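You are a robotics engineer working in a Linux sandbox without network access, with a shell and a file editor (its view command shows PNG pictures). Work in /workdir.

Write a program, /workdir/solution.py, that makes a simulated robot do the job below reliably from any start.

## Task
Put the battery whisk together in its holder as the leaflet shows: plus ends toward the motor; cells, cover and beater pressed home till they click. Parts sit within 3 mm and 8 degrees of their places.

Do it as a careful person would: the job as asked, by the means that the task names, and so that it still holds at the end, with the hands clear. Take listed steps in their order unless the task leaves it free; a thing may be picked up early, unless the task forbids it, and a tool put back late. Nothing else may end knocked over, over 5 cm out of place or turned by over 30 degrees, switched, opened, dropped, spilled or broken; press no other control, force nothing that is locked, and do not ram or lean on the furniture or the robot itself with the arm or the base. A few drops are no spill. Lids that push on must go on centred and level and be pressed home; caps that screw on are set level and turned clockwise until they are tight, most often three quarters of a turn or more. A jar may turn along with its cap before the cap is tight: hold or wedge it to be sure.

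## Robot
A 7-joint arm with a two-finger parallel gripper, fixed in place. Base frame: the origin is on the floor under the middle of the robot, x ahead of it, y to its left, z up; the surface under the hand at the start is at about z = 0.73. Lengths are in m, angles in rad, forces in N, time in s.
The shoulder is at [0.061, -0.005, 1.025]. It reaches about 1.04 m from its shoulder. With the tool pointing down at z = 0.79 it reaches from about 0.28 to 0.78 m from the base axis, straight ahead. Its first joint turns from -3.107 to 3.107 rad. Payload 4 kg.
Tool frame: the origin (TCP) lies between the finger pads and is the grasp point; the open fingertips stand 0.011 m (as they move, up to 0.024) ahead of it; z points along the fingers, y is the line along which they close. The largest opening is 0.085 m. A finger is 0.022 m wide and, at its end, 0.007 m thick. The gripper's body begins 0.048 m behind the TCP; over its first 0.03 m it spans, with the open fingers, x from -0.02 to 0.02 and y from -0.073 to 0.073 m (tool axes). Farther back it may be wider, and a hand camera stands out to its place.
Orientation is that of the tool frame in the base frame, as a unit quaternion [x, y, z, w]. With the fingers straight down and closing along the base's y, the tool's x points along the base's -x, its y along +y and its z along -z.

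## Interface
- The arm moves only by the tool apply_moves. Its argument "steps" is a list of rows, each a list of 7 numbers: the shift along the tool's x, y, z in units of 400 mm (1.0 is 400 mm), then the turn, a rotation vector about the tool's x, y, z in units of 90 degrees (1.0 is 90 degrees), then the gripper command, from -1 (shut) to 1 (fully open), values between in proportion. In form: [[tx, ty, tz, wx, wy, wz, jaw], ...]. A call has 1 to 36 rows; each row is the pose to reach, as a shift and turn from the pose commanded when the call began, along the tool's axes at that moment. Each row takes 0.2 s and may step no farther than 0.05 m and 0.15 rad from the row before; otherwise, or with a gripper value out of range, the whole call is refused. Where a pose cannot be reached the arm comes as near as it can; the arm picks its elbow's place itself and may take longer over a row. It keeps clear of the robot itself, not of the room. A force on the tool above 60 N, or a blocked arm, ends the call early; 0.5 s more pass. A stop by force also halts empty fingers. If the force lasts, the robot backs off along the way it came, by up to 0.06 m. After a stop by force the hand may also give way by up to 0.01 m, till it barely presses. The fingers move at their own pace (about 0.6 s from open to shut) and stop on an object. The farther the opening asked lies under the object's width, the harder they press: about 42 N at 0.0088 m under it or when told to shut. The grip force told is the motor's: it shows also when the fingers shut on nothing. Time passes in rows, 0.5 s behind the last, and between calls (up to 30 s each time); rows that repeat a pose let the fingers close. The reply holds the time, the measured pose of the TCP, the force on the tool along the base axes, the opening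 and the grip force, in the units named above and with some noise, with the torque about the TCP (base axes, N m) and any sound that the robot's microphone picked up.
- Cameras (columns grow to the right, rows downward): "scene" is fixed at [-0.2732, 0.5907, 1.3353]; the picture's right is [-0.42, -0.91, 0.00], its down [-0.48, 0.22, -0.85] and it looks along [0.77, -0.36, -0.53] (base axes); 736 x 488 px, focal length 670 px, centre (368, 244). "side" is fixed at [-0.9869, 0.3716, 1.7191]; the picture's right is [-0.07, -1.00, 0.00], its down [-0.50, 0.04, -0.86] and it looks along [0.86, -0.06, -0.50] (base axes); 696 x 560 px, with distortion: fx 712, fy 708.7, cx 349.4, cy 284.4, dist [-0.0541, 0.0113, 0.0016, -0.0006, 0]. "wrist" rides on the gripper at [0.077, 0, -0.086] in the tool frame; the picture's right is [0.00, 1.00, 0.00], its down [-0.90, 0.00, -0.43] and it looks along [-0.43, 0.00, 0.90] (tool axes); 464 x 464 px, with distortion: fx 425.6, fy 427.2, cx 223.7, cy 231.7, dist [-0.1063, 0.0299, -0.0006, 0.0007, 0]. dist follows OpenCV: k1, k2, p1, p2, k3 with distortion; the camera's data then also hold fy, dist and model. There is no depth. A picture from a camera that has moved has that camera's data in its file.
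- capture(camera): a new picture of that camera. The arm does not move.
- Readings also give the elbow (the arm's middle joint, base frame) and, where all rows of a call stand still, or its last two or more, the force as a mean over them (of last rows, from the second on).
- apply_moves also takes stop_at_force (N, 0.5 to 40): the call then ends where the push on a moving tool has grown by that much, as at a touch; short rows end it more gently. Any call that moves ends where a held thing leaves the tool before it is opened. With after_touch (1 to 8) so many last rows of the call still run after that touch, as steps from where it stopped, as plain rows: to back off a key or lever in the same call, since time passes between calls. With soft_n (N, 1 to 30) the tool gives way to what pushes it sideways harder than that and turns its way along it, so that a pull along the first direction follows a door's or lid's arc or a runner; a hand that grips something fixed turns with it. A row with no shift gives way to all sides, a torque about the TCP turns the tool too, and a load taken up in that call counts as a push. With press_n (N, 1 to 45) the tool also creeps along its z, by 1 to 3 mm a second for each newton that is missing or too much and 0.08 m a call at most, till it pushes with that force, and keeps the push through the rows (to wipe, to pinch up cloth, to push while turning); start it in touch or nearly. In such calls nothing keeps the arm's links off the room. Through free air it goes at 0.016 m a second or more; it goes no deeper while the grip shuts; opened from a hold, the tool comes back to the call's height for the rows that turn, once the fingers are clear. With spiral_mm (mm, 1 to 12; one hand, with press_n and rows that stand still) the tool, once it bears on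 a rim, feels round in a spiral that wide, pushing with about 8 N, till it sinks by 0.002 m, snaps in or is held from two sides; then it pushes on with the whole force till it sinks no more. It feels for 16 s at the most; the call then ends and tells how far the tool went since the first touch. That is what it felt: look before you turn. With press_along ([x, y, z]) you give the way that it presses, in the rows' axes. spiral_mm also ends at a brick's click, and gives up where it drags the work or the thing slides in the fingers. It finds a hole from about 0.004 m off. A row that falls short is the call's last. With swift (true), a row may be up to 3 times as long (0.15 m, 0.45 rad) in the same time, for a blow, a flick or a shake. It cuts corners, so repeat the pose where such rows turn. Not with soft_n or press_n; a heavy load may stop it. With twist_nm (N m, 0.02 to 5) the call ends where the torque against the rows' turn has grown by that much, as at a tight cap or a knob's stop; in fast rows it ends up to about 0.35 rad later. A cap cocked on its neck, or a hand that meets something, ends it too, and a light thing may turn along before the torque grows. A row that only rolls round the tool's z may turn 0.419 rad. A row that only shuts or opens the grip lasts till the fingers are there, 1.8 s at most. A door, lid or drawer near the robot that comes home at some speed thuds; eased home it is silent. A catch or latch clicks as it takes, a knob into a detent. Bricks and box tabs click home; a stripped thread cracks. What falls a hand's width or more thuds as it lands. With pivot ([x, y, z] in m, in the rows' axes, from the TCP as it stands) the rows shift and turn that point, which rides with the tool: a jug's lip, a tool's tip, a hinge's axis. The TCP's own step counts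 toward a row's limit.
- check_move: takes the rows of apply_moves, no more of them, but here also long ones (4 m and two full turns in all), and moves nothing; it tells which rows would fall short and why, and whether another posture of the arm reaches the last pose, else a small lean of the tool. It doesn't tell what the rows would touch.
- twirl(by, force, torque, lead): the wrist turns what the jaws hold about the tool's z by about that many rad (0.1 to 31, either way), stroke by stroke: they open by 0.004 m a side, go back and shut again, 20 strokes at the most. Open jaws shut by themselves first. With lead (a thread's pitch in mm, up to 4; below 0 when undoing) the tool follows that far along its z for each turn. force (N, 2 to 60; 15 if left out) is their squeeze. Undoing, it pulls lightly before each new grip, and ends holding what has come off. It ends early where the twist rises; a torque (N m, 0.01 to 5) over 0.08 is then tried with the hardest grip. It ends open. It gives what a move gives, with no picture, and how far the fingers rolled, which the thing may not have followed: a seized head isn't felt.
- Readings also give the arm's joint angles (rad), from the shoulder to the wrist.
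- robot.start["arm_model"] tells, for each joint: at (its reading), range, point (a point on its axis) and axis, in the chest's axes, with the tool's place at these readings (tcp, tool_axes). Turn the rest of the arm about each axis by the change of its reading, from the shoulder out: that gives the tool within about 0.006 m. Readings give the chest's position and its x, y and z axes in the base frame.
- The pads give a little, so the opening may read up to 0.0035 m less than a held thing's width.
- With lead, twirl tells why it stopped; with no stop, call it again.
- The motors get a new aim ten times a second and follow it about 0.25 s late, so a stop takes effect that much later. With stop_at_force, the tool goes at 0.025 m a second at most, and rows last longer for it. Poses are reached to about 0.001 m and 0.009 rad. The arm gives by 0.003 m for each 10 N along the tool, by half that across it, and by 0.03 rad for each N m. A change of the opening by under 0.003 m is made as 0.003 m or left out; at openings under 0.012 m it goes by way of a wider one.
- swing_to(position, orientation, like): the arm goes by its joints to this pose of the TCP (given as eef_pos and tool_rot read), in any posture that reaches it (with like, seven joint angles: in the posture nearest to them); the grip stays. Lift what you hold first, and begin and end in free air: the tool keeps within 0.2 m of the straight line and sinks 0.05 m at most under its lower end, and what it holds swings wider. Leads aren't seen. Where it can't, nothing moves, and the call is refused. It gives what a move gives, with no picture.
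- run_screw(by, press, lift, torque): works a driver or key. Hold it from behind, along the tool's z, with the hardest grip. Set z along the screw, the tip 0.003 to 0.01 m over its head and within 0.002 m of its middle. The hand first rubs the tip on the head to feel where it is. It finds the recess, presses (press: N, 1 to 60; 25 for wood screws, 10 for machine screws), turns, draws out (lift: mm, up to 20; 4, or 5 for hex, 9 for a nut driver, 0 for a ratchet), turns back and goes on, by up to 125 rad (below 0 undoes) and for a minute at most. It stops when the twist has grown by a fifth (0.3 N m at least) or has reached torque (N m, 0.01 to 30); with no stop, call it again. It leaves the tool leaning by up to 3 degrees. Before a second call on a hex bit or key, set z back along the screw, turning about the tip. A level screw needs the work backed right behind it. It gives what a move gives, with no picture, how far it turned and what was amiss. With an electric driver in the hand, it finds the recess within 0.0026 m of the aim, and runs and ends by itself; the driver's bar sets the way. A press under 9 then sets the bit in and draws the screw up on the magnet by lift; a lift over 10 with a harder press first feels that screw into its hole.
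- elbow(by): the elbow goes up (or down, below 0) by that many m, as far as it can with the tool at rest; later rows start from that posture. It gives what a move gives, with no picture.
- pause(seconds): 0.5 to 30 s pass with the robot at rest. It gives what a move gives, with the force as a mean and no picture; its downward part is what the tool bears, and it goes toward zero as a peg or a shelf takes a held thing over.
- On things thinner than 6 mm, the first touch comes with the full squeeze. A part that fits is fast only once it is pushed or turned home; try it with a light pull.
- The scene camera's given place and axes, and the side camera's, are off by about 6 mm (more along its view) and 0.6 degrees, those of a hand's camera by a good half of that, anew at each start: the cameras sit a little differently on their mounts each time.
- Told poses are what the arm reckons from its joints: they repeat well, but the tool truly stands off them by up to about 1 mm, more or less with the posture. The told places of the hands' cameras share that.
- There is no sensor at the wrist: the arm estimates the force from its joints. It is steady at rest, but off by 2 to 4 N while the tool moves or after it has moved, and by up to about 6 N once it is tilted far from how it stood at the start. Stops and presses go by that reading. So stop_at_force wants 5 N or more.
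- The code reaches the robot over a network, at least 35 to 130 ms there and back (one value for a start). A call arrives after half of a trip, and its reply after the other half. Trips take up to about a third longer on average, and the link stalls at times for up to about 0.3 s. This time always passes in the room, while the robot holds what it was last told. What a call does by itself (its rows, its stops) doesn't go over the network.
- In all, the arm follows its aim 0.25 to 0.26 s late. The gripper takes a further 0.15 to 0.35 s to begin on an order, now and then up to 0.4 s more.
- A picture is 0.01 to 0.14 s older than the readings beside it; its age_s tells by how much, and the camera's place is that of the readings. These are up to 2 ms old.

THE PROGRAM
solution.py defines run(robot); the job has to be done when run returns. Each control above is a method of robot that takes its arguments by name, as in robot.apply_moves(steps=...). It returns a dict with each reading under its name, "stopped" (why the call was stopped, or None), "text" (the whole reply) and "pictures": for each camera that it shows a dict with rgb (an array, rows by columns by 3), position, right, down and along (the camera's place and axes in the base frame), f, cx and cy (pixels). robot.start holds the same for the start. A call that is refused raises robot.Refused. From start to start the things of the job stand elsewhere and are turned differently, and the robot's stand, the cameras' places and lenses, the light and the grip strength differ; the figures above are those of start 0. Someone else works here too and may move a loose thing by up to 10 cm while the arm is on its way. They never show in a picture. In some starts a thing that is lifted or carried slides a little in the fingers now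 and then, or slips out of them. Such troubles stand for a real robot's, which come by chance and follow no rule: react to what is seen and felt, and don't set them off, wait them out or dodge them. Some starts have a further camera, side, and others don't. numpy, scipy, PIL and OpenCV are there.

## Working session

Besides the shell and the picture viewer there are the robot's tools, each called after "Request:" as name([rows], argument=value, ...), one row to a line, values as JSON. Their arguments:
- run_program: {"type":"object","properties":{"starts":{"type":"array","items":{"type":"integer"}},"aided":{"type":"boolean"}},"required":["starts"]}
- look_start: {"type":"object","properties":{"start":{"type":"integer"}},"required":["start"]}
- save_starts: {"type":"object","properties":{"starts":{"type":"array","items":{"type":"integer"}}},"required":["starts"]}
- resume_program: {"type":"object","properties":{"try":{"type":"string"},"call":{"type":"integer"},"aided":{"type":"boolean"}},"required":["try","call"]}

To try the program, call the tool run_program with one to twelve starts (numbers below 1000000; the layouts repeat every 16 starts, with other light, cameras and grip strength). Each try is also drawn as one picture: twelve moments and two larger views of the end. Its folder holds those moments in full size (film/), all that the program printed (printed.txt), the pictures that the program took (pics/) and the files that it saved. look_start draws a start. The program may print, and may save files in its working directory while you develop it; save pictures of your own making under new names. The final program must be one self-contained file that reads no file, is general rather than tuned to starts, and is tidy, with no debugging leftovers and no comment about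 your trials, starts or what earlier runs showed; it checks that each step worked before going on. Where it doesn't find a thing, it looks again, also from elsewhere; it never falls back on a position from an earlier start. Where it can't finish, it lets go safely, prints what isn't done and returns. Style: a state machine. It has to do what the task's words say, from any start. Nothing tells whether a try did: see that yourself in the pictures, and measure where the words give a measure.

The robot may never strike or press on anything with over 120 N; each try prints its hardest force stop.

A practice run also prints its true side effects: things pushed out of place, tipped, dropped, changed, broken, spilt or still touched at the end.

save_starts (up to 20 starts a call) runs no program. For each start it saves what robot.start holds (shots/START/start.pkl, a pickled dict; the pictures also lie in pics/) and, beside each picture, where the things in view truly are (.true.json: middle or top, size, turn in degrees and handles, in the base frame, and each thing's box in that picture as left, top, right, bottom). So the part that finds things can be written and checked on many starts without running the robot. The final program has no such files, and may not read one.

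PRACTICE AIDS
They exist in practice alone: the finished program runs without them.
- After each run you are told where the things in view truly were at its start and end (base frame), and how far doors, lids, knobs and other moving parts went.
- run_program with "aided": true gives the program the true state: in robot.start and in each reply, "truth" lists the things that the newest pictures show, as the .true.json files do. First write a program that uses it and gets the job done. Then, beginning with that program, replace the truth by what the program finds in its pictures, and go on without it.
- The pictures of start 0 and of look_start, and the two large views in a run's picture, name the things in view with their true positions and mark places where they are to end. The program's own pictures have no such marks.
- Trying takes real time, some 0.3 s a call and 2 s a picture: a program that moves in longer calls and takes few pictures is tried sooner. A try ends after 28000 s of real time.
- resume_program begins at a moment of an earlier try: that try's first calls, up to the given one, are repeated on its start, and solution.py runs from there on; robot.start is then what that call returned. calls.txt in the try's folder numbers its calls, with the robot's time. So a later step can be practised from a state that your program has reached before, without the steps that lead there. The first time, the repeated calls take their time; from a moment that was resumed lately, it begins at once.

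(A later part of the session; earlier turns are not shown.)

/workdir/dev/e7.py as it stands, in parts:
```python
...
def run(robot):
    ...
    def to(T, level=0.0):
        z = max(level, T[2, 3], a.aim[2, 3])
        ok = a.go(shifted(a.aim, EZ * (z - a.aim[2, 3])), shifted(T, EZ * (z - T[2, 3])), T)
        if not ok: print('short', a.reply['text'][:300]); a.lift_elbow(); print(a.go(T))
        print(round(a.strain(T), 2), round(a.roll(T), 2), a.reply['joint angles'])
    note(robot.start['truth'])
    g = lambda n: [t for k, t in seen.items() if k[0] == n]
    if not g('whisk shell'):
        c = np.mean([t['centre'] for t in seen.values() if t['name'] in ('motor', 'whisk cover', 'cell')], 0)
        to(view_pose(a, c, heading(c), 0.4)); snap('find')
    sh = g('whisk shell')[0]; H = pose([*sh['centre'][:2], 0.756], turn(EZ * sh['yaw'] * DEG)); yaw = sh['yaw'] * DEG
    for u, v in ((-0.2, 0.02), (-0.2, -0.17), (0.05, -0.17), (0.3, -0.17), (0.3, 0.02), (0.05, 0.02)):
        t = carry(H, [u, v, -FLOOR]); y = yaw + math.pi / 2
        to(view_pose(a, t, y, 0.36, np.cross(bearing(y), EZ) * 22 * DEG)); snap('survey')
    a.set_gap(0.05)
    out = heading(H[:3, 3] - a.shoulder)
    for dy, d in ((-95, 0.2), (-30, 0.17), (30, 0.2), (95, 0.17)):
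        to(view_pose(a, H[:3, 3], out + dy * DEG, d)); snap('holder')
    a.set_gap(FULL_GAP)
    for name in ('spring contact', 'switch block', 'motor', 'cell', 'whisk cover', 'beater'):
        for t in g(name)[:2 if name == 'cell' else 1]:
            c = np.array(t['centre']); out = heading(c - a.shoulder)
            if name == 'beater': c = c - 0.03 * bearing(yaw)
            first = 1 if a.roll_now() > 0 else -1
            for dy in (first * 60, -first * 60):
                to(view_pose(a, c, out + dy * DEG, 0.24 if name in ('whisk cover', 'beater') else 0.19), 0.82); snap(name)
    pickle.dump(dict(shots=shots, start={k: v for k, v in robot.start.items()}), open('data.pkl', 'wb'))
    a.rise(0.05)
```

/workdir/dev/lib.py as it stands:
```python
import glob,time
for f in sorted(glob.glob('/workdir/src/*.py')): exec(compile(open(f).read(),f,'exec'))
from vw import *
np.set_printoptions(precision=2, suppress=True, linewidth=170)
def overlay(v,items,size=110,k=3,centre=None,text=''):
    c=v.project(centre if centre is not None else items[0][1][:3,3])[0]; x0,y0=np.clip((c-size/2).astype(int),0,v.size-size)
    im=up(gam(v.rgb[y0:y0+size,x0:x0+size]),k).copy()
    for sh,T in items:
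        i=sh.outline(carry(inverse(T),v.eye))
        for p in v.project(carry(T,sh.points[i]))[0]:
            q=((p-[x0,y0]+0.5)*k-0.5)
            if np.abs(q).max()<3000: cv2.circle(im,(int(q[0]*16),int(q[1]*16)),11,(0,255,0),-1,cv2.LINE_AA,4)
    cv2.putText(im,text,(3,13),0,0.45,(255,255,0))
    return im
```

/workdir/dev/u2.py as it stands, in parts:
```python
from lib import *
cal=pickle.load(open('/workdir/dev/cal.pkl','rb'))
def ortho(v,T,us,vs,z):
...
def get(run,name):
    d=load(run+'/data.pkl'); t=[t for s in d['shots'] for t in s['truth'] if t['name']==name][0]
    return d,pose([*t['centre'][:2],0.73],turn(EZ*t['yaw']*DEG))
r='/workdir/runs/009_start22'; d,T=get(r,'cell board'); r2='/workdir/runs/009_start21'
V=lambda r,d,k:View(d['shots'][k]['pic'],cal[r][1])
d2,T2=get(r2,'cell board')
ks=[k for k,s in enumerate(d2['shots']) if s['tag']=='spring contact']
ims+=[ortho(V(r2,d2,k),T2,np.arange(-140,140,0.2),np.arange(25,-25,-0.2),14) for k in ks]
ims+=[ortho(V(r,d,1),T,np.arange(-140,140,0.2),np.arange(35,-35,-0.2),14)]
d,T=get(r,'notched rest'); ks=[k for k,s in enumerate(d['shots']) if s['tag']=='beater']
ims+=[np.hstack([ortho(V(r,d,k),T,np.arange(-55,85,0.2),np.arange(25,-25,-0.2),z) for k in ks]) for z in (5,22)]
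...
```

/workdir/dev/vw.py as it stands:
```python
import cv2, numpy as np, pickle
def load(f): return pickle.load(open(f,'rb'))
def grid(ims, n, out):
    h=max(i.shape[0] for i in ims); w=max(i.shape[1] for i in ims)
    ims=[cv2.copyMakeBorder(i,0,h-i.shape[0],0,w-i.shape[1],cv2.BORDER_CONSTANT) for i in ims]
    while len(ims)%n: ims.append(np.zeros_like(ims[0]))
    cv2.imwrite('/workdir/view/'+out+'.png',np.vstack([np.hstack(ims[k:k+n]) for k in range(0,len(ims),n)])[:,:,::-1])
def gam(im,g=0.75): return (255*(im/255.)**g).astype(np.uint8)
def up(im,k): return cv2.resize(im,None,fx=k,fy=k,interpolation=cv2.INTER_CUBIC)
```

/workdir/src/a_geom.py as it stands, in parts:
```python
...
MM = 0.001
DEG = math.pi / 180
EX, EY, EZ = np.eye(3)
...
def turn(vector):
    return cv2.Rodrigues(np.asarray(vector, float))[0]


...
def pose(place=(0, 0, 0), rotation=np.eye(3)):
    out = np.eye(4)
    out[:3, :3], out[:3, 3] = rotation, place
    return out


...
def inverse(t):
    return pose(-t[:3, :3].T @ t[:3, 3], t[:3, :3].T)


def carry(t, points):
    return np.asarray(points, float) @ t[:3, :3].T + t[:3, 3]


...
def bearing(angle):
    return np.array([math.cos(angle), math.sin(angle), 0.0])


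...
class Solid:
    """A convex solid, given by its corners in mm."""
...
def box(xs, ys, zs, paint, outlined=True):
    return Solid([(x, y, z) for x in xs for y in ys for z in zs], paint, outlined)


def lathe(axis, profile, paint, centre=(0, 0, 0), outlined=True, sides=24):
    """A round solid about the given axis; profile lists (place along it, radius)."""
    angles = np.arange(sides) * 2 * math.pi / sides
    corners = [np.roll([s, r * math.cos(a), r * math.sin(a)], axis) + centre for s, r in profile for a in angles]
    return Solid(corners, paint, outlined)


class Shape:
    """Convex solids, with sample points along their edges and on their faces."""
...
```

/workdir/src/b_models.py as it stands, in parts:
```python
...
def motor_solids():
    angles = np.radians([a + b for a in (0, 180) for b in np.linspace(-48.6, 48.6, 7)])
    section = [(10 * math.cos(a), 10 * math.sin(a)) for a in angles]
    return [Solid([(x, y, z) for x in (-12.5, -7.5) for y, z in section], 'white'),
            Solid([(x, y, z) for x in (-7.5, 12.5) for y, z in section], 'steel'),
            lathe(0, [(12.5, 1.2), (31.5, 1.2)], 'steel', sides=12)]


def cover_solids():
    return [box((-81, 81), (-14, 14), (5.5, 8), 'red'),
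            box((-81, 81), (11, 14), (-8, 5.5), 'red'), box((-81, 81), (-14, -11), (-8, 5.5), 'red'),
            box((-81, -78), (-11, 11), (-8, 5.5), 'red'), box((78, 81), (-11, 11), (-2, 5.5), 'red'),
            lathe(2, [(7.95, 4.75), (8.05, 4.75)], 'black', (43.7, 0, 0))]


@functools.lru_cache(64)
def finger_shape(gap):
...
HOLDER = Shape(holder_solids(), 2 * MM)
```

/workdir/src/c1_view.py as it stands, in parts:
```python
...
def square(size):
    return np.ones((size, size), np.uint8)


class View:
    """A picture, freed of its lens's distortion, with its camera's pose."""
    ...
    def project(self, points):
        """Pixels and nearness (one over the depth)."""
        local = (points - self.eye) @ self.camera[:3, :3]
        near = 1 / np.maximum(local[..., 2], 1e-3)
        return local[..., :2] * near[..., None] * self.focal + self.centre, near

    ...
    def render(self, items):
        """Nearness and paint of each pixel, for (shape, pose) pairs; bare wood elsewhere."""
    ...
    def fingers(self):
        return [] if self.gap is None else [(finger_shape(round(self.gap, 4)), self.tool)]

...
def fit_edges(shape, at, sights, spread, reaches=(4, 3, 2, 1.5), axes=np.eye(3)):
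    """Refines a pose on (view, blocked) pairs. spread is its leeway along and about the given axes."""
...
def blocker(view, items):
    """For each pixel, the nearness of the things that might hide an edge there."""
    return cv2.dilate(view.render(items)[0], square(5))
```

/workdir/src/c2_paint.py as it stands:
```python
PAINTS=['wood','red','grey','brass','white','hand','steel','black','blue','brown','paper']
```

View /workdir/view/o.png

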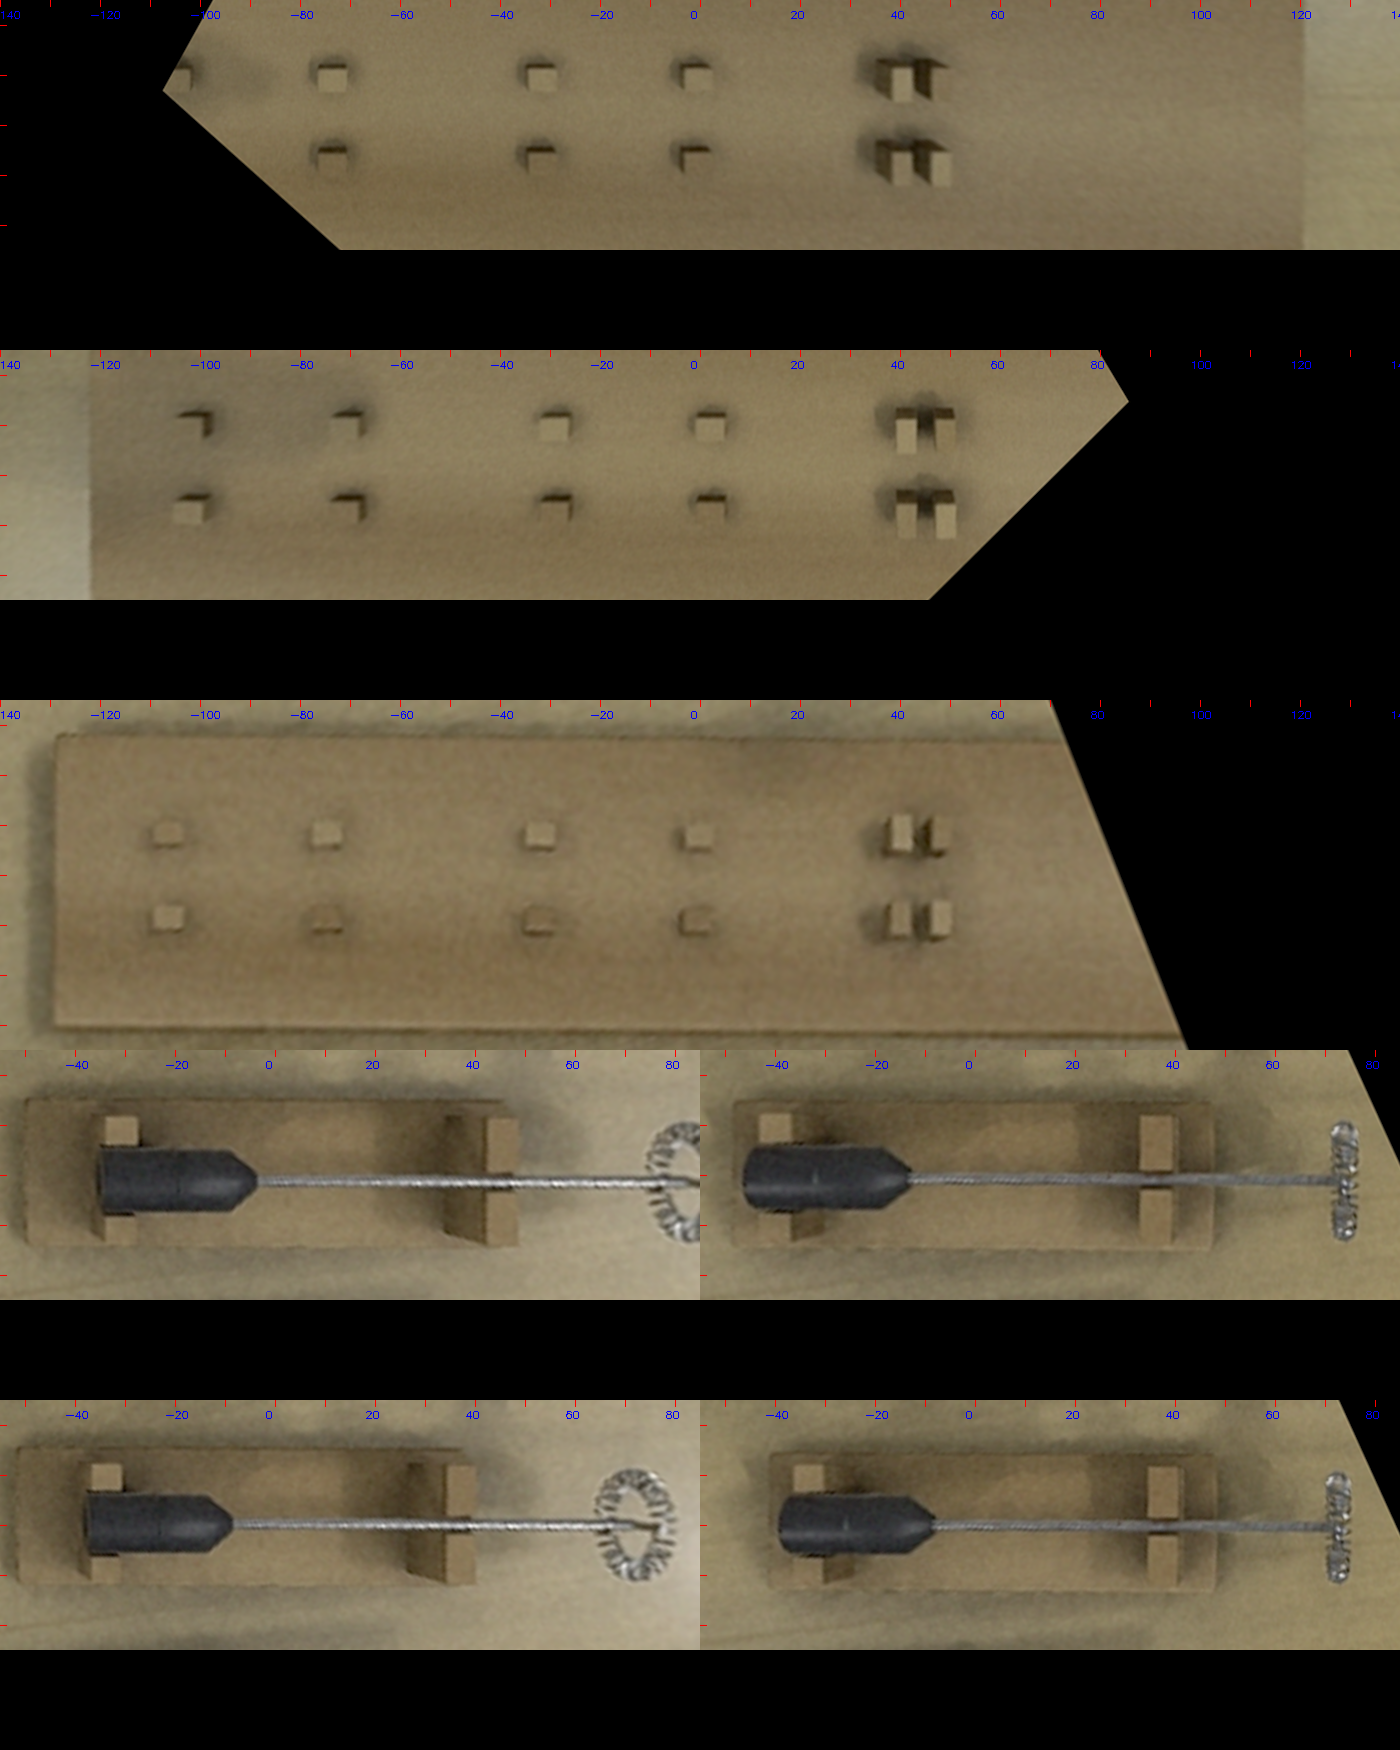

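```bash
cd /workdir && python3 - <<'EOF'
s=open('src/b_models.py').read()
s=s.replace('''@functools.lru_cache(64)''','''def beater_solids():
    ring = [(12 * math.cos(a), 12 * math.sin(a)) for a in np.radians(np.arange(0, 361, 45))]
    coil = [Solid([(x, k * y, k * z) for x in (96.5, 100) for k in (0.62, 0.98) for y, z in pair], 'wire', False)
            for pair in zip(ring, ring[1:])]
    return [lathe(0, [(-12, 5.75), (12, 5.75), (17.5, 1.5)], 'black'),
            lathe(0, [(17.5, 0.9), (98, 0.9)], 'wire', sides=12)] + coil


def board_solids():
    posts = [(x - 3, x + 3, 10.5) for x in (-106, -74, -31, 0, 31, 74, 106)] + [(39, 51, 14), (-51, -39, 14)]
    return [box((-130, 130), (-30, 30), (0, 8), 'brown')] + [
        box((a, b), (s * 5, s * 12), (8, top), 'brown', False) for a, b, top in posts for s in (-1, 1)]


def rest_solids():
    return [box((-48.5, 48.5), (-15, 15), (0, 5), 'brown')] + [
        box((s * 31, s * 40), ys, (5, top), 'brown', False)
        for s in (-1, 1) for ys, top in (((-12.5, -6), 22), ((-6, 6), 16), ((6, 12.5), 22))]


@functools.lru_cache(64)''')
s=s.replace("lathe(0, [(12.5, 1.2), (31.5, 1.2)], 'steel', sides=12)","lathe(0, [(12.5, 1.2), (31.5, 1.2)], 'wire', sides=12)")
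s+='''BOARD = Shape(board_solids(), 5 * MM)
REST = Shape(rest_solids(), 3 * MM)
LEAFLET = Shape([Solid([(x, y, z) for x in (-210, 210) for y, z in ((0, 0), (0, 3), (193, 265), (193, 0))], 'paper')],
                15 * MM)
CONTACT = Shape([box((-1.5, 1.5), (-9.5, 9.5), (-8, 8), 'brass'),
                 lathe(0, [(1.5, 3.8), (6.3, 2.6)], 'wire', (0, 0, -0.7))], 1.2 * MM)
SWITCH = Shape([box((-6, 6), (-10, 10), (-7, 7), 'black'), lathe(2, [(7, 4), (13.5, 4), (16.5, 3)], 'white')])
MOTOR = Shape(motor_solids())
CELL = Shape([lathe(0, [(-25, 7), (10.6, 7)], 'blue'), lathe(0, [(10.6, 7), (23, 7)], 'white'),
              lathe(0, [(23, 2.4), (25, 2.4)], 'wire', sides=12)])
COVER = Shape(cover_solids(), 3 * MM)
BEATER = Shape(beater_solids())
'''
open('src/b_models.py','w').write(s)
open('src/c2_paint.py','w').write("PAINTS=['wood','red','grey','brass','white','hand','steel','black','blue','brown','paper','wire']\n")
EOF
cat > dev/truth.py <<'EOF'
from lib import *
def all_truth(d):
    T={}
    for t in d['start']['truth']+[t for s in d['shots'] for t in s['truth']]:
        if not any(k[0]==t['name'] and np.linalg.norm(np.subtract(k[1],t['centre']))<0.005 for k in T): T[(t['name'],tuple(t['centre']))]=t
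    return list(T.values())
def truth_items(d):
    out=[]; TT=all_truth(d)
    for t in TT:
        c=np.array(t['centre']); y=t['yaw']*DEG; n=t['name']; R=turn(EZ*y)
        if n=='spring contact' and t['tilt']<5: out.append((n,CONTACT,pose(c-0.0025*bearing(y),R)))
        if n=='switch block' and t['tilt']<5: out.append((n,SWITCH,pose(c-0.005*EZ,R)))
        if n=='motor': out.append((n,MOTOR,pose(c+0.0095*bearing(y)-0.0005*EZ,turn(EZ*(y+math.pi)))))
        if n=='cell' and c[2]<0.738: out.append((n,CELL,pose(c,R)))
        if n=='whisk cover': out.append((n,COVER,pose(c,R)))
        if n=='cell board': out.append((n,BOARD,pose([*c[:2],0.73],R)))
        if n=='notched rest':
            T=pose([*c[:2],0.73],R); out.append((n,REST,T)); out.append(('beater',BEATER,T@pose([-0.026,0,0.022])))
        if n=='leaflet': out.append((n,LEAFLET,pose([*c[:2],0.73],R)@pose([0,-0.0965,0])))
    return out
EOF
cat > dev/u3.py <<'EOF'
from truth import *
cal=pickle.load(open('/workdir/dev/cal.pkl','rb'))
S={}; ims=[]
def feat(rgb):
    x=np.log(cv2.GaussianBlur(rgb.astype(np.float32),(0,0),0.8)+10)
    return x@np.array([[1/3,1,0.5],[1/3,-1,0.5],[1/3,0,-1]],np.float32)
for run,(H,M) in cal.items():
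    d=load(run+'/data.pkl'); V=[(s['tag'],View(s['pic'],M,s['gap'])) for s in d['shots']]
    items=[]
    for n,sh,T in truth_items(d):
        vs=[v for tag,v in V if tag==n and np.abs(v.project(T[:3,3])[0]-[224,190]).max()<70] or [v for tag,v in V if tag=='survey']
        T=fit_edges(sh,T,[(v,blocker(v,v.fingers()+[(HOLDER,H)])) for v in vs],[3*MM,3*MM,0.5*MM,0.003,0.003,0.2],(8,6,4,3,2,1.5)); items.append((sh,T))
        if sh in (MOTOR,CONTACT): ims.append(overlay(vs[0],[(sh,T)],110,2))
    W=[]
    for tag,v in V:
        near,paint=v.render(items+[(HOLDER,H)]+v.fingers()); F=feat(v.rgb)
        yy,xx=np.mgrid[:464,:464]; ray=np.dstack([(xx-v.centre[0])/v.focal[0],(yy-v.centre[1])/v.focal[1],xx*0+1])@v.camera[:3,:3].T
        P=carry(inverse(H),v.eye+ray*((0.73-v.eye[2])/ray[...,2:])); table=(P[...,0]>-0.2)&(P[...,0]<0.3)&(P[...,1]>-0.15)&(P[...,1]<0.14)
        wood=(cv2.erode((paint==0).astype(np.uint8),square(9))>0)&table
        if wood.sum()<3000: continue
        ref=np.median(F[wood],0); ref[0]=np.percentile(F[wood][:,0],70); W.append(ref)
        for k,p in enumerate(PAINTS):
            m=wood if k==0 else cv2.erode((paint==k).astype(np.uint8),square(3 if p!='wire' else 1))>0
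            x=F[m]-ref
            if len(x): S.setdefault(p,[]).append(x[np.random.choice(len(x),min(len(x),400),replace=False)])
    print(run[-2:],np.mean(W,0),np.std(W,0))
pickle.dump(S,open('/workdir/dev/cols.pkl','wb'))
grid(ims,8,'o2')
P=[]
for p in PAINTS:
    x=np.vstack(S[p]); row=[]
    for (i,j,ri,rj) in ((2,0,(-1.6,1.2),(-2.2,0.8)),(2,1,(-1.6,1.2),(-0.9,1.5))):
        h=np.histogram2d(x[:,j],x[:,i],bins=(150,140),range=(rj,ri))[0][::-1]; h=np.log1p(h); im=cv2.applyColorMap((255*h/h.max()).astype(np.uint8),cv2.COLORMAP_INFERNO)[:,:,::-1].copy()
        im=cv2.resize(im,(280,300),interpolation=0)
        for t in np.arange(-2,1.6,0.5):
            X=int((t-ri[0])/(ri[1]-ri[0])*280); Y=int(300-(t-rj[0])/(rj[1]-rj[0])*300); col=(0,160,0) if t==0 else (60,60,60)
            im[:,X:X+1]=np.maximum(im[:,X:X+1],col) if 0<=X<280 else 0
            if 0<=Y<300: im[Y]=np.maximum(im[Y],col)
        cv2.putText(im,p+(' L' if j==0 else ' r-g'),(3,13),0,0.5,(255,255,255)); P.append(im)
    print(p,len(x),np.percentile(x,[5,50,95],axis=0).T.round(2).tolist())
grid(P,6,'o')
EOF
./py dev/u3.py
```

```text
16 [4.97 0.1  0.43] [0.06 0.01 0.03]
17 [4.95 0.   0.3 ] [0.08 0.01 0.02]
18 [4.86 0.08 0.36] [0.08 0.01 0.02]
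19 [4.98 0.09 0.37] [0.08 0.01 0.03]
20 [4.75 0.12 0.45] [0.07 0.   0.02]
21 [4.78 0.08 0.38] [0.07 0.01 0.02]
22 [4.79 0.1  0.38] [0.05 0.01 0.02]
23 [4.99 0.05 0.37] [0.06 0.   0.02]
wood 77200 [[-0.43, -0.04, 0.12], [-0.03, 0.0, 0.02], [-0.13, 0.0, 0.06]]
red 50557 [[-1.68, -0.72, -0.29], [0.36, 0.81, 1.03], [-0.08, 0.22, 0.37]]
grey 58829 [[-1.12, -0.53, -0.28], [-0.16, -0.13, -0.03], [-0.48, -0.43, -0.21]]
brass 23213 [[-1.64, -0.78, -0.13], [0.05, 0.14, 1.06], [0.18, 0.49, 0.98]]
white 53726 [[-0.62, 0.08, 0.31], [-0.13, -0.09, 0.0], [-0.47, -0.35, -0.15]]
hand 77200 [[-1.69, -1.27, -0.4], [-0.16, -0.06, 0.01], [-0.44, -0.26, -0.08]]
steel 26113 [[-0.58, -0.31, 0.55], [-0.16, -0.1, -0.0], [-0.48, -0.38, -0.02]]
black 37438 [[-2.31, -1.19, -0.7], [-0.13, -0.07, 0.46], [-0.45, -0.31, 0.07]]
blue 40296 [[-1.14, -0.67, 0.09], [-0.52, -0.27, -0.11], [-1.09, -0.76, -0.41]]
brown 70487 [[-1.04, -0.27, -0.09], [0.04, 0.07, 0.11], [-0.0, 0.07, 0.22]]
paper 21881 [[-0.68, 0.12, 0.24], [-0.1, -0.08, 0.21], [-0.36, -0.32, -0.12]]
wire 32838 [[-0.81, -0.33, 0.12], [-0.1, -0.05, 0.02], [-0.38, -0.23, 0.0]]
```

```bash
cd /workdir && ls -la . src dev && cat src/a_geom.py
```

```text
.:
total 64
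drwxr-xr-x  9 agent agent  4096 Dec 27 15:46 .
drwxr-xr-x 22 root  root   4096 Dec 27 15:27 ..
drwxr-xr-x  2 agent agent  4096 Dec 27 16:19 dev
drwxr-xr-x  2 agent agent  4096 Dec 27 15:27 pics
-rwxr-xr-x  1 agent agent    66 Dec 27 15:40 py
drwxr-xr-x 17 agent agent  4096 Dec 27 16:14 runs
drwxr-xr-x 18 agent agent  4096 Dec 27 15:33 shots
-rw-r--r--  1 agent agent 18584 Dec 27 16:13 solution.py
drwxr-xr-x  2 agent agent  4096 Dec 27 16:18 src
drwxr-xr-x  3 agent agent  4096 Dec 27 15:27 start0
-rw-r--r--  1 agent agent   647 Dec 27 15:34 tab.py
drwxr-xr-x  2 agent agent  4096 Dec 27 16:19 view

dev:
total 6876
drwxr-xr-x 2 agent agent    4096 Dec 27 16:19 .
drwxr-xr-x 9 agent agent    4096 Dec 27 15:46 ..
-rw-r--r-- 1 agent agent    3140 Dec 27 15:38 base.py
-rw-r--r-- 1 agent agent    2922 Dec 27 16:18 cal.pkl
-rw-r--r-- 1 agent agent 6897185 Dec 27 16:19 cols.pkl
-rw-r--r-- 1 agent agent     184 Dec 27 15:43 corr7.npy
-rw-r--r-- 1 agent agent     176 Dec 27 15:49 corr7_0.npy
-rw-r--r-- 1 agent agent     176 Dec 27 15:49 corr7_1.npy
-rw-r--r-- 1 agent agent    1368 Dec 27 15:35 e1.py
-rw-r--r-- 1 agent agent    1371 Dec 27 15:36 e2.py
-rw-r--r-- 1 agent agent    1786 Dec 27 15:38 e3.py
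-rw-r--r-- 1 agent agent    1687 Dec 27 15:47 e4.py
-rw-r--r-- 1 agent agent    3863 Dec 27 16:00 e5.py
-rw-r--r-- 1 agent agent    5061 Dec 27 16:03 e6.py
-rw-r--r-- 1 agent agent    2638 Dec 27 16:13 e7.py
-rw-r--r-- 1 agent agent    1002 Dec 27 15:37 kin.py
-rw-r--r-- 1 agent agent     755 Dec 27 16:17 lib.py
-rw-r--r-- 1 agent agent     329 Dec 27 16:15 sheet.py
-rw-r--r-- 1 agent agent     234 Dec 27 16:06 show.py
-rw-r--r-- 1 agent agent    1414 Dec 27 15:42 t1.py
-rw-r--r-- 1 agent agent     831 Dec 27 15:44 t2.py
-rw-r--r-- 1 agent agent    1920 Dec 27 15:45 t3.py
-rw-r--r-- 1 agent agent    4964 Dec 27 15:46 t4.py
-rw-r--r-- 1 agent agent     784 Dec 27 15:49 t5.py
-rw-r--r-- 1 agent agent    2600 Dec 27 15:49 t6.py
-rw-r--r-- 1 agent agent    2330 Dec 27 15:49 t7.py
-rw-r--r-- 1 agent agent    1290 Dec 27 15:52 t8.py
-rw-r--r-- 1 agent agent     929 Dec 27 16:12 t9.py
-rw-r--r-- 1 agent agent    1174 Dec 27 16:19 truth.py
-rw-r--r-- 1 agent agent     698 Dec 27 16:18 u1.py
-rw-r--r-- 1 agent agent    1360 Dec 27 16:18 u2.py
-rw-r--r-- 1 agent agent    2568 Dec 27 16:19 u3.py
-rw-r--r-- 1 agent agent    1859 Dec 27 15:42 v0.py
-rw-r--r-- 1 agent agent     582 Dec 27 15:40 vw.py

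src:
total 48
drwxr-xr-x 2 agent agent 4096 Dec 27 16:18 .
drwxr-xr-x 9 agent agent 4096 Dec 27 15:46 ..
-rw-r--r-- 1 agent agent 7141 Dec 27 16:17 a_geom.py
-rw-r--r-- 1 agent agent 5783 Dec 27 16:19 b_models.py
-rw-r--r-- 1 agent agent 7310 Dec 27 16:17 c1_view.py
-rw-r--r-- 1 agent agent   98 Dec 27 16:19 c2_paint.py
-rw-r--r-- 1 agent agent 2262 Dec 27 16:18 c3_calib.py
-rw-r--r-- 1 agent agent 4799 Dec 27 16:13 d_arm.py
import functools
import math
from collections import namedtuple

import cv2
import numpy as np
from scipy.ndimage import gaussian_filter1d
from scipy.spatial import ConvexHull
from scipy.spatial.transform import Rotation

MM = 0.001
DEG = math.pi / 180
EX, EY, EZ = np.eye(3)


# ---------------------------------------------------------------- rigid poses

def turn(vector):
    return cv2.Rodrigues(np.asarray(vector, float))[0]


def turn_vector(rotation):
    return Rotation.from_matrix(rotation).as_rotvec()


def pose(place=(0, 0, 0), rotation=np.eye(3)):
    out = np.eye(4)
    out[:3, :3], out[:3, 3] = rotation, place
    return out


def spin(vector):
    return pose(rotation=turn(vector))


def inverse(t):
    return pose(-t[:3, :3].T @ t[:3, 3], t[:3, :3].T)


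def carry(t, points):
    return np.asarray(points, float) @ t[:3, :3].T + t[:3, 3]


def shifted(t, by):
    return pose(t[:3, 3] + by, t[:3, :3])


def nudged(t, step):
    """The pose shifted by step[:3] and turned about its own origin by step[3:], in outer axes."""
    return pose(t[:3, 3] + step[:3], turn(step[3:6]) @ t[:3, :3])


def apart(a, b):
    """The step that nudges pose b onto pose a."""
    return np.concatenate([a[:3, 3] - b[:3, 3], turn_vector(a[:3, :3] @ b[:3, :3].T)])


def unit(v):
    return v / np.maximum(np.linalg.norm(v, axis=-1, keepdims=True), 1e-12)


def wrap(angle):
    return (angle + math.pi) % (2 * math.pi) - math.pi


def heading(v):
    return math.atan2(v[1], v[0])


def bearing(angle):
    return np.array([math.cos(angle), math.sin(angle), 0.0])


def between(a, b):
    """The shortest turn vector that takes direction a to direction b."""
    axis = np.cross(a, b)
    return unit(axis) * math.atan2(np.linalg.norm(axis), np.dot(a, b))


def pointing_down(yaw, lean=(0, 0, 0)):
    x = bearing(yaw)
    return turn(lean) @ np.column_stack([x, np.cross(-EZ, x), -EZ])


def yaw_and_lean(rotation):
    lean = between(-EZ, rotation[:, 2])
    return heading(turn(-lean) @ rotation[:, 0]), lean


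# --------------------------------------------------------------------- shapes

class Solid:
    """A convex solid, given by its corners in mm."""

    def __init__(self, corners, paint, outlined=True):
        self.corners = np.asarray(corners, float) * MM
        self.paint, self.outlined = paint, outlined
        hull = ConvexHull(self.corners)
        self.triangles, self.normals = self.corners[hull.simplices], hull.equations[:, :3]
        keep = np.unique(np.round(hull.equations, 6) + 0.0, axis=0, return_index=True)[1]
        self.planes = hull.equations[keep]
        self.edges = []
        for i, neighbours in enumerate(hull.neighbors):
            for k, j in enumerate(neighbours):
                if i < j and self.normals[i] @ self.normals[j] < 0.9999:
                    a, b = np.delete(self.triangles[i], k, axis=0)
                    self.edges.append((a, b, self.normals[i], self.normals[j]))

    def depth(self, points):
        """How far the points lie outside (below zero: inside)."""
        return (points @ self.planes[:, :3].T + self.planes[:, 3]).max(-1)


def box(xs, ys, zs, paint, outlined=True):
    return Solid([(x, y, z) for x in xs for y in ys for z in zs], paint, outlined)


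def lathe(axis, profile, paint, centre=(0, 0, 0), outlined=True, sides=24):
    """A round solid about the given axis; profile lists (place along it, radius)."""
    angles = np.arange(sides) * 2 * math.pi / sides
    corners = [np.roll([s, r * math.cos(a), r * math.sin(a)], axis) + centre for s, r in profile for a in angles]
    return Solid(corners, paint, outlined)


class Shape:
    """Convex solids, with sample points along their edges and on their faces."""

    def __init__(self, solids, spacing=1.5 * MM):
        self.solids = solids
        self.corners = np.vstack([s.corners for s in solids])
        self.planes = np.vstack([s.planes for s in solids])
        self.firsts = np.cumsum([0] + [len(s.planes) for s in solids[:-1]])
        rows = []
        for solid in solids:
            for a, b, n1, n2 in solid.edges if solid.outlined else ():
                count = max(1, round(np.linalg.norm(b - a) / spacing))
                points = a + np.outer((np.arange(count) + 0.5) / count, b - a)
                for other in solids:
                    if other is not solid and other.paint == solid.paint:
                        for m, n in ((n1, n2), (n2, n1)):
                            points = points[other.depth(points + 4e-5 * m - 2e-5 * n) > 0]
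                rows += [np.concatenate([p, unit(b - a), n1, n2, [np.linalg.norm(b - a) / count]]) for p in points]
        rows = np.array(rows).reshape(-1, 13)
        self.points, self.tangents, self.n1, self.n2 = (rows[:, k:k + 3] for k in (0, 3, 6, 9))
        self.lengths = rows[:, 12]
        self.creased = (self.n1 * self.n2).sum(1) < math.cos(32 * DEG)
        self.skin, self.skin_normals, self.skin_paints = self._sample_faces(spacing)

    def _sample_faces(self, spacing):
        triangles = np.vstack([s.triangles for s in self.solids])
        normals = np.vstack([s.normals for s in self.solids])
        paints = np.concatenate([[s.paint] * len(s.normals) for s in self.solids])
        a, b, c = triangles.transpose(1, 0, 2)
        areas = np.cumsum(np.linalg.norm(np.cross(b - a, c - a), axis=1) / 2)
        k = np.arange(int(areas[-1] / spacing ** 2))
        face = np.searchsorted(areas, (k + 0.5) * spacing ** 2)
        s, t = np.sqrt(k * 0.7548777 % 1)[:, None], (k * 0.5698403 % 1)[:, None]
        points = a[face] * (1 - s) + s * (b[face] * (1 - t) + c[face] * t)
        bare = self.depth(points + 1e-4 * normals[face]) > 0
        return points[bare], normals[face][bare], paints[face][bare]

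    def depth(self, points):
        heights = points @ self.planes[:, :3].T + self.planes[:, 3]
        return np.maximum.reduceat(heights, self.firsts, axis=-1).min(-1)

    def hides(self, points, eye, swell=-5e-5):
        """Whether the shape stands between each point and the eye."""
        height = points @ self.planes[:, :3].T + self.planes[:, 3] - swell
        slope = (eye - points) @ self.planes[:, :3].T
        t = -height / np.where(np.abs(slope) < 1e-12, 1e-12, slope)
        enter = np.maximum.reduceat(np.where(slope < 0, t, 0), self.firsts, axis=1)
        leave = np.minimum.reduceat(np.where(slope >= 0, t, 1), self.firsts, axis=1)
        return (np.maximum(enter, 0) < np.minimum(leave, 1)).any(1)

    def outline(self, eye):
        """Indices of the edge points that show from the eye."""
        ray = eye - self.points
        front1, front2 = (ray * self.n1).sum(1) > 0, (ray * self.n2).sum(1) > 0
        index = np.nonzero(np.where(self.creased, front1 | front2, front1 != front2))[0]
        return index[~self.hides(self.points[index], eye)]

    def facing(self, eye):
        """Indices of the face points that show from the eye, and how squarely."""
        square = (unit(eye - self.skin) * self.skin_normals).sum(1)
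        index = np.nonzero(square > 0.15)[0]
        index = index[~self.hides(self.skin[index], eye)]
        return index, square[index]
```

```bash
cd /workdir && cat src/b_models.py
```

```text
# ------------------------------------------------------- the hand and the kit
# Sizes are in mm. The holder's frame lies in the middle of the shell's floor,
# x toward the motor and z up. A seated part's frame is parallel to it.

FLOOR = 26 * MM
FULL_GAP = 85 * MM
PAD_HALF = 11 * MM
CAMERA_MOUNT = pose([0.077, 0, -0.086], turn(EY * -25.47 * DEG) @ turn(EZ * 90 * DEG))


def tip_length(gap):
    """How far the fingertips stand ahead of the TCP at this opening."""
    return (math.sqrt(57.49 ** 2 - (gap / MM / 2 - 5.7) ** 2) - 32.9) * MM


def pad_solids(gap, chamfer=(0, 0)):
    tip, half = tip_length(gap) / MM, gap / MM / 2
    rim = [(11, tip - 37.5), (11, tip - chamfer[1]), (11 - chamfer[0], tip)]
    return [Solid([(sx * x, sy * y, z) for x, z in rim for sx in (-1, 1) for y in (half, half + 6.6)], 'hand')
            for sy in (-1, 1)]


def linkage_solids(gap):
    tip, half = tip_length(gap) / MM, gap / MM / 2
    back = [(6, 8), (10, 8), (12.5, 12), (16, 30), (26, 55), (2, 55)]
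    knuckle = [(half + 3, tip - 42), (half + 24, tip - 42), (half / 2 + 52, tip - 72), (half * 0.3 + 60, -85),
               (half * 0.3, -85)]
    return [solid for s in (-1, 1) for solid in (
        Solid([(x, s * (half + y), tip - d) for x in (-9, 9) for y, d in back], 'hand'),
        Solid([(x, s * y, z) for x in (-20, 20) for y, z in knuckle], 'hand'))]


def wrist_solids():
    camera = np.array([(x, y, z) for x in (-15, 15) for y in (-15, 15) for z in (-28, 0)])
    return [lathe(2, [(-75, 30), (-85, 38), (-140, 45), (-360, 55)], 'hand', sides=10),
            Solid(carry(CAMERA_MOUNT, camera * MM) / MM, 'hand'),
            box((-58, -38), (-19, 19), (-135, -90), 'hand'),
            box((40, 85), (-50, 50), (-175, -140), 'hand')]


def holder_solids():
    solids = [box((-81.2, 81.2), (-10.9, 10.9), (-3, 0), 'red'),
              box((34.4, 35.2), (-4, 4), (0, 10.8), 'brass', False),
              box((-96, -81.7), (-29.8, 29.8), (-26, 4.5), 'grey'),
              box((81.7, 89.4), (-29.8, 29.8), (-26, 0.5), 'grey'),
              box((-118, 111), (-12, 12), (-26, -22), 'grey', False)]
    for xs, top in (((-81.2, -77.2), 6.5), ((35.2, 37.3), 6.5), ((50.15, 52.25), 6.5), ((78.2, 81.2), 5.5)):
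        solids.append(box(xs, (-10.9, 10.9), (0, top), 'red'))
    for s in (-1, 1):
        solids += [box((-81.2, 81.2), (s * 10.9, s * 13.9), (-3, 6.5), 'red'),
                   box((-73.55, -71.5), (s * 5, s * 10.9), (0, 6.5), 'red'),
                   box((-81.7, 81.7), (s * 14.3, s * 29.8), (-26, 1.7), 'grey')]
        solids += [box((x - 2.8, x + 2.8), (s * 7.45, s * 10.9), (0, 6.5), 'red') for x in (-57.8, -25.3, -6.9, 25.6)]
    for x in (-42.6, 8.3):
        marks = [((-10, 10), (3.35, 4.3)), ((-10, 10), (-4.3, -3.35)), ((10.15, 11.15), (-3, 3)),
                 ((-11.15, -10.15), (-3, 3)), ((-17.95, -13.25), (-0.85, 0.85)), ((13, 20.4), (0.2, 3)),
                 ((15.3, 18.1), (-2.1, 5.3))]
        solids += [box(np.add(xs, x), ys, (0, 0.1), 'white') for xs, ys in marks]
    return solids


def motor_solids():
    angles = np.radians([a + b for a in (0, 180) for b in np.linspace(-48.6, 48.6, 7)])
    section = [(10 * math.cos(a), 10 * math.sin(a)) for a in angles]
    return [Solid([(x, y, z) for x in (-12.5, -7.5) for y, z in section], 'white'),
            Solid([(x, y, z) for x in (-7.5, 12.5) for y, z in section], 'steel'),
            lathe(0, [(12.5, 1.2), (31.5, 1.2)], 'wire', sides=12)]


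def cover_solids():
    return [box((-81, 81), (-14, 14), (5.5, 8), 'red'),
            box((-81, 81), (11, 14), (-8, 5.5), 'red'), box((-81, 81), (-14, -11), (-8, 5.5), 'red'),
            box((-81, -78), (-11, 11), (-8, 5.5), 'red'), box((78, 81), (-11, 11), (-2, 5.5), 'red'),
            lathe(2, [(7.95, 4.75), (8.05, 4.75)], 'black', (43.7, 0, 0))]


def beater_solids():
    ring = [(12 * math.cos(a), 12 * math.sin(a)) for a in np.radians(np.arange(0, 361, 45))]
    coil = [Solid([(x, k * y, k * z) for x in (96.5, 100) for k in (0.62, 0.98) for y, z in pair], 'wire', False)
            for pair in zip(ring, ring[1:])]
    return [lathe(0, [(-12, 5.75), (12, 5.75), (17.5, 1.5)], 'black'),
            lathe(0, [(17.5, 0.9), (98, 0.9)], 'wire', sides=12)] + coil


def board_solids():
    posts = [(x - 3, x + 3, 10.5) for x in (-106, -74, -31, 0, 31, 74, 106)] + [(39, 51, 14), (-51, -39, 14)]
    return [box((-130, 130), (-30, 30), (0, 8), 'brown')] + [
        box((a, b), (s * 5, s * 12), (8, top), 'brown', False) for a, b, top in posts for s in (-1, 1)]


def rest_solids():
    return [box((-48.5, 48.5), (-15, 15), (0, 5), 'brown')] + [
        box((s * 31, s * 40), ys, (5, top), 'brown', False)
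        for s in (-1, 1) for ys, top in (((-12.5, -6), 22), ((-6, 6), 16), ((6, 12.5), 22))]


@functools.lru_cache(64)
def finger_shape(gap):
    return Shape(pad_solids(gap, (3.6, 2.3)) + linkage_solids(gap), 5 * MM)


@functools.lru_cache(8)
def pad_shape(gap):
    return Shape(pad_solids(gap, (3.6, 2.3)), 1.5 * MM)


HOLDER = Shape(holder_solids(), 2 * MM)
BOARD = Shape(board_solids(), 5 * MM)
REST = Shape(rest_solids(), 3 * MM)
LEAFLET = Shape([Solid([(x, y, z) for x in (-210, 210) for y, z in ((0, 0), (0, 3), (193, 265), (193, 0))], 'paper')],
                15 * MM)
CONTACT = Shape([box((-1.5, 1.5), (-9.5, 9.5), (-8, 8), 'brass'),
                 lathe(0, [(1.5, 3.8), (6.3, 2.6)], 'wire', (0, 0, -0.7))], 1.2 * MM)
SWITCH = Shape([box((-6, 6), (-10, 10), (-7, 7), 'black'), lathe(2, [(7, 4), (13.5, 4), (16.5, 3)], 'white')])
MOTOR = Shape(motor_solids())
CELL = Shape([lathe(0, [(-25, 7), (10.6, 7)], 'blue'), lathe(0, [(10.6, 7), (23, 7)], 'white'),
              lathe(0, [(23, 2.4), (25, 2.4)], 'wire', sides=12)])
COVER = Shape(cover_solids(), 3 * MM)
BEATER = Shape(beater_solids())
```

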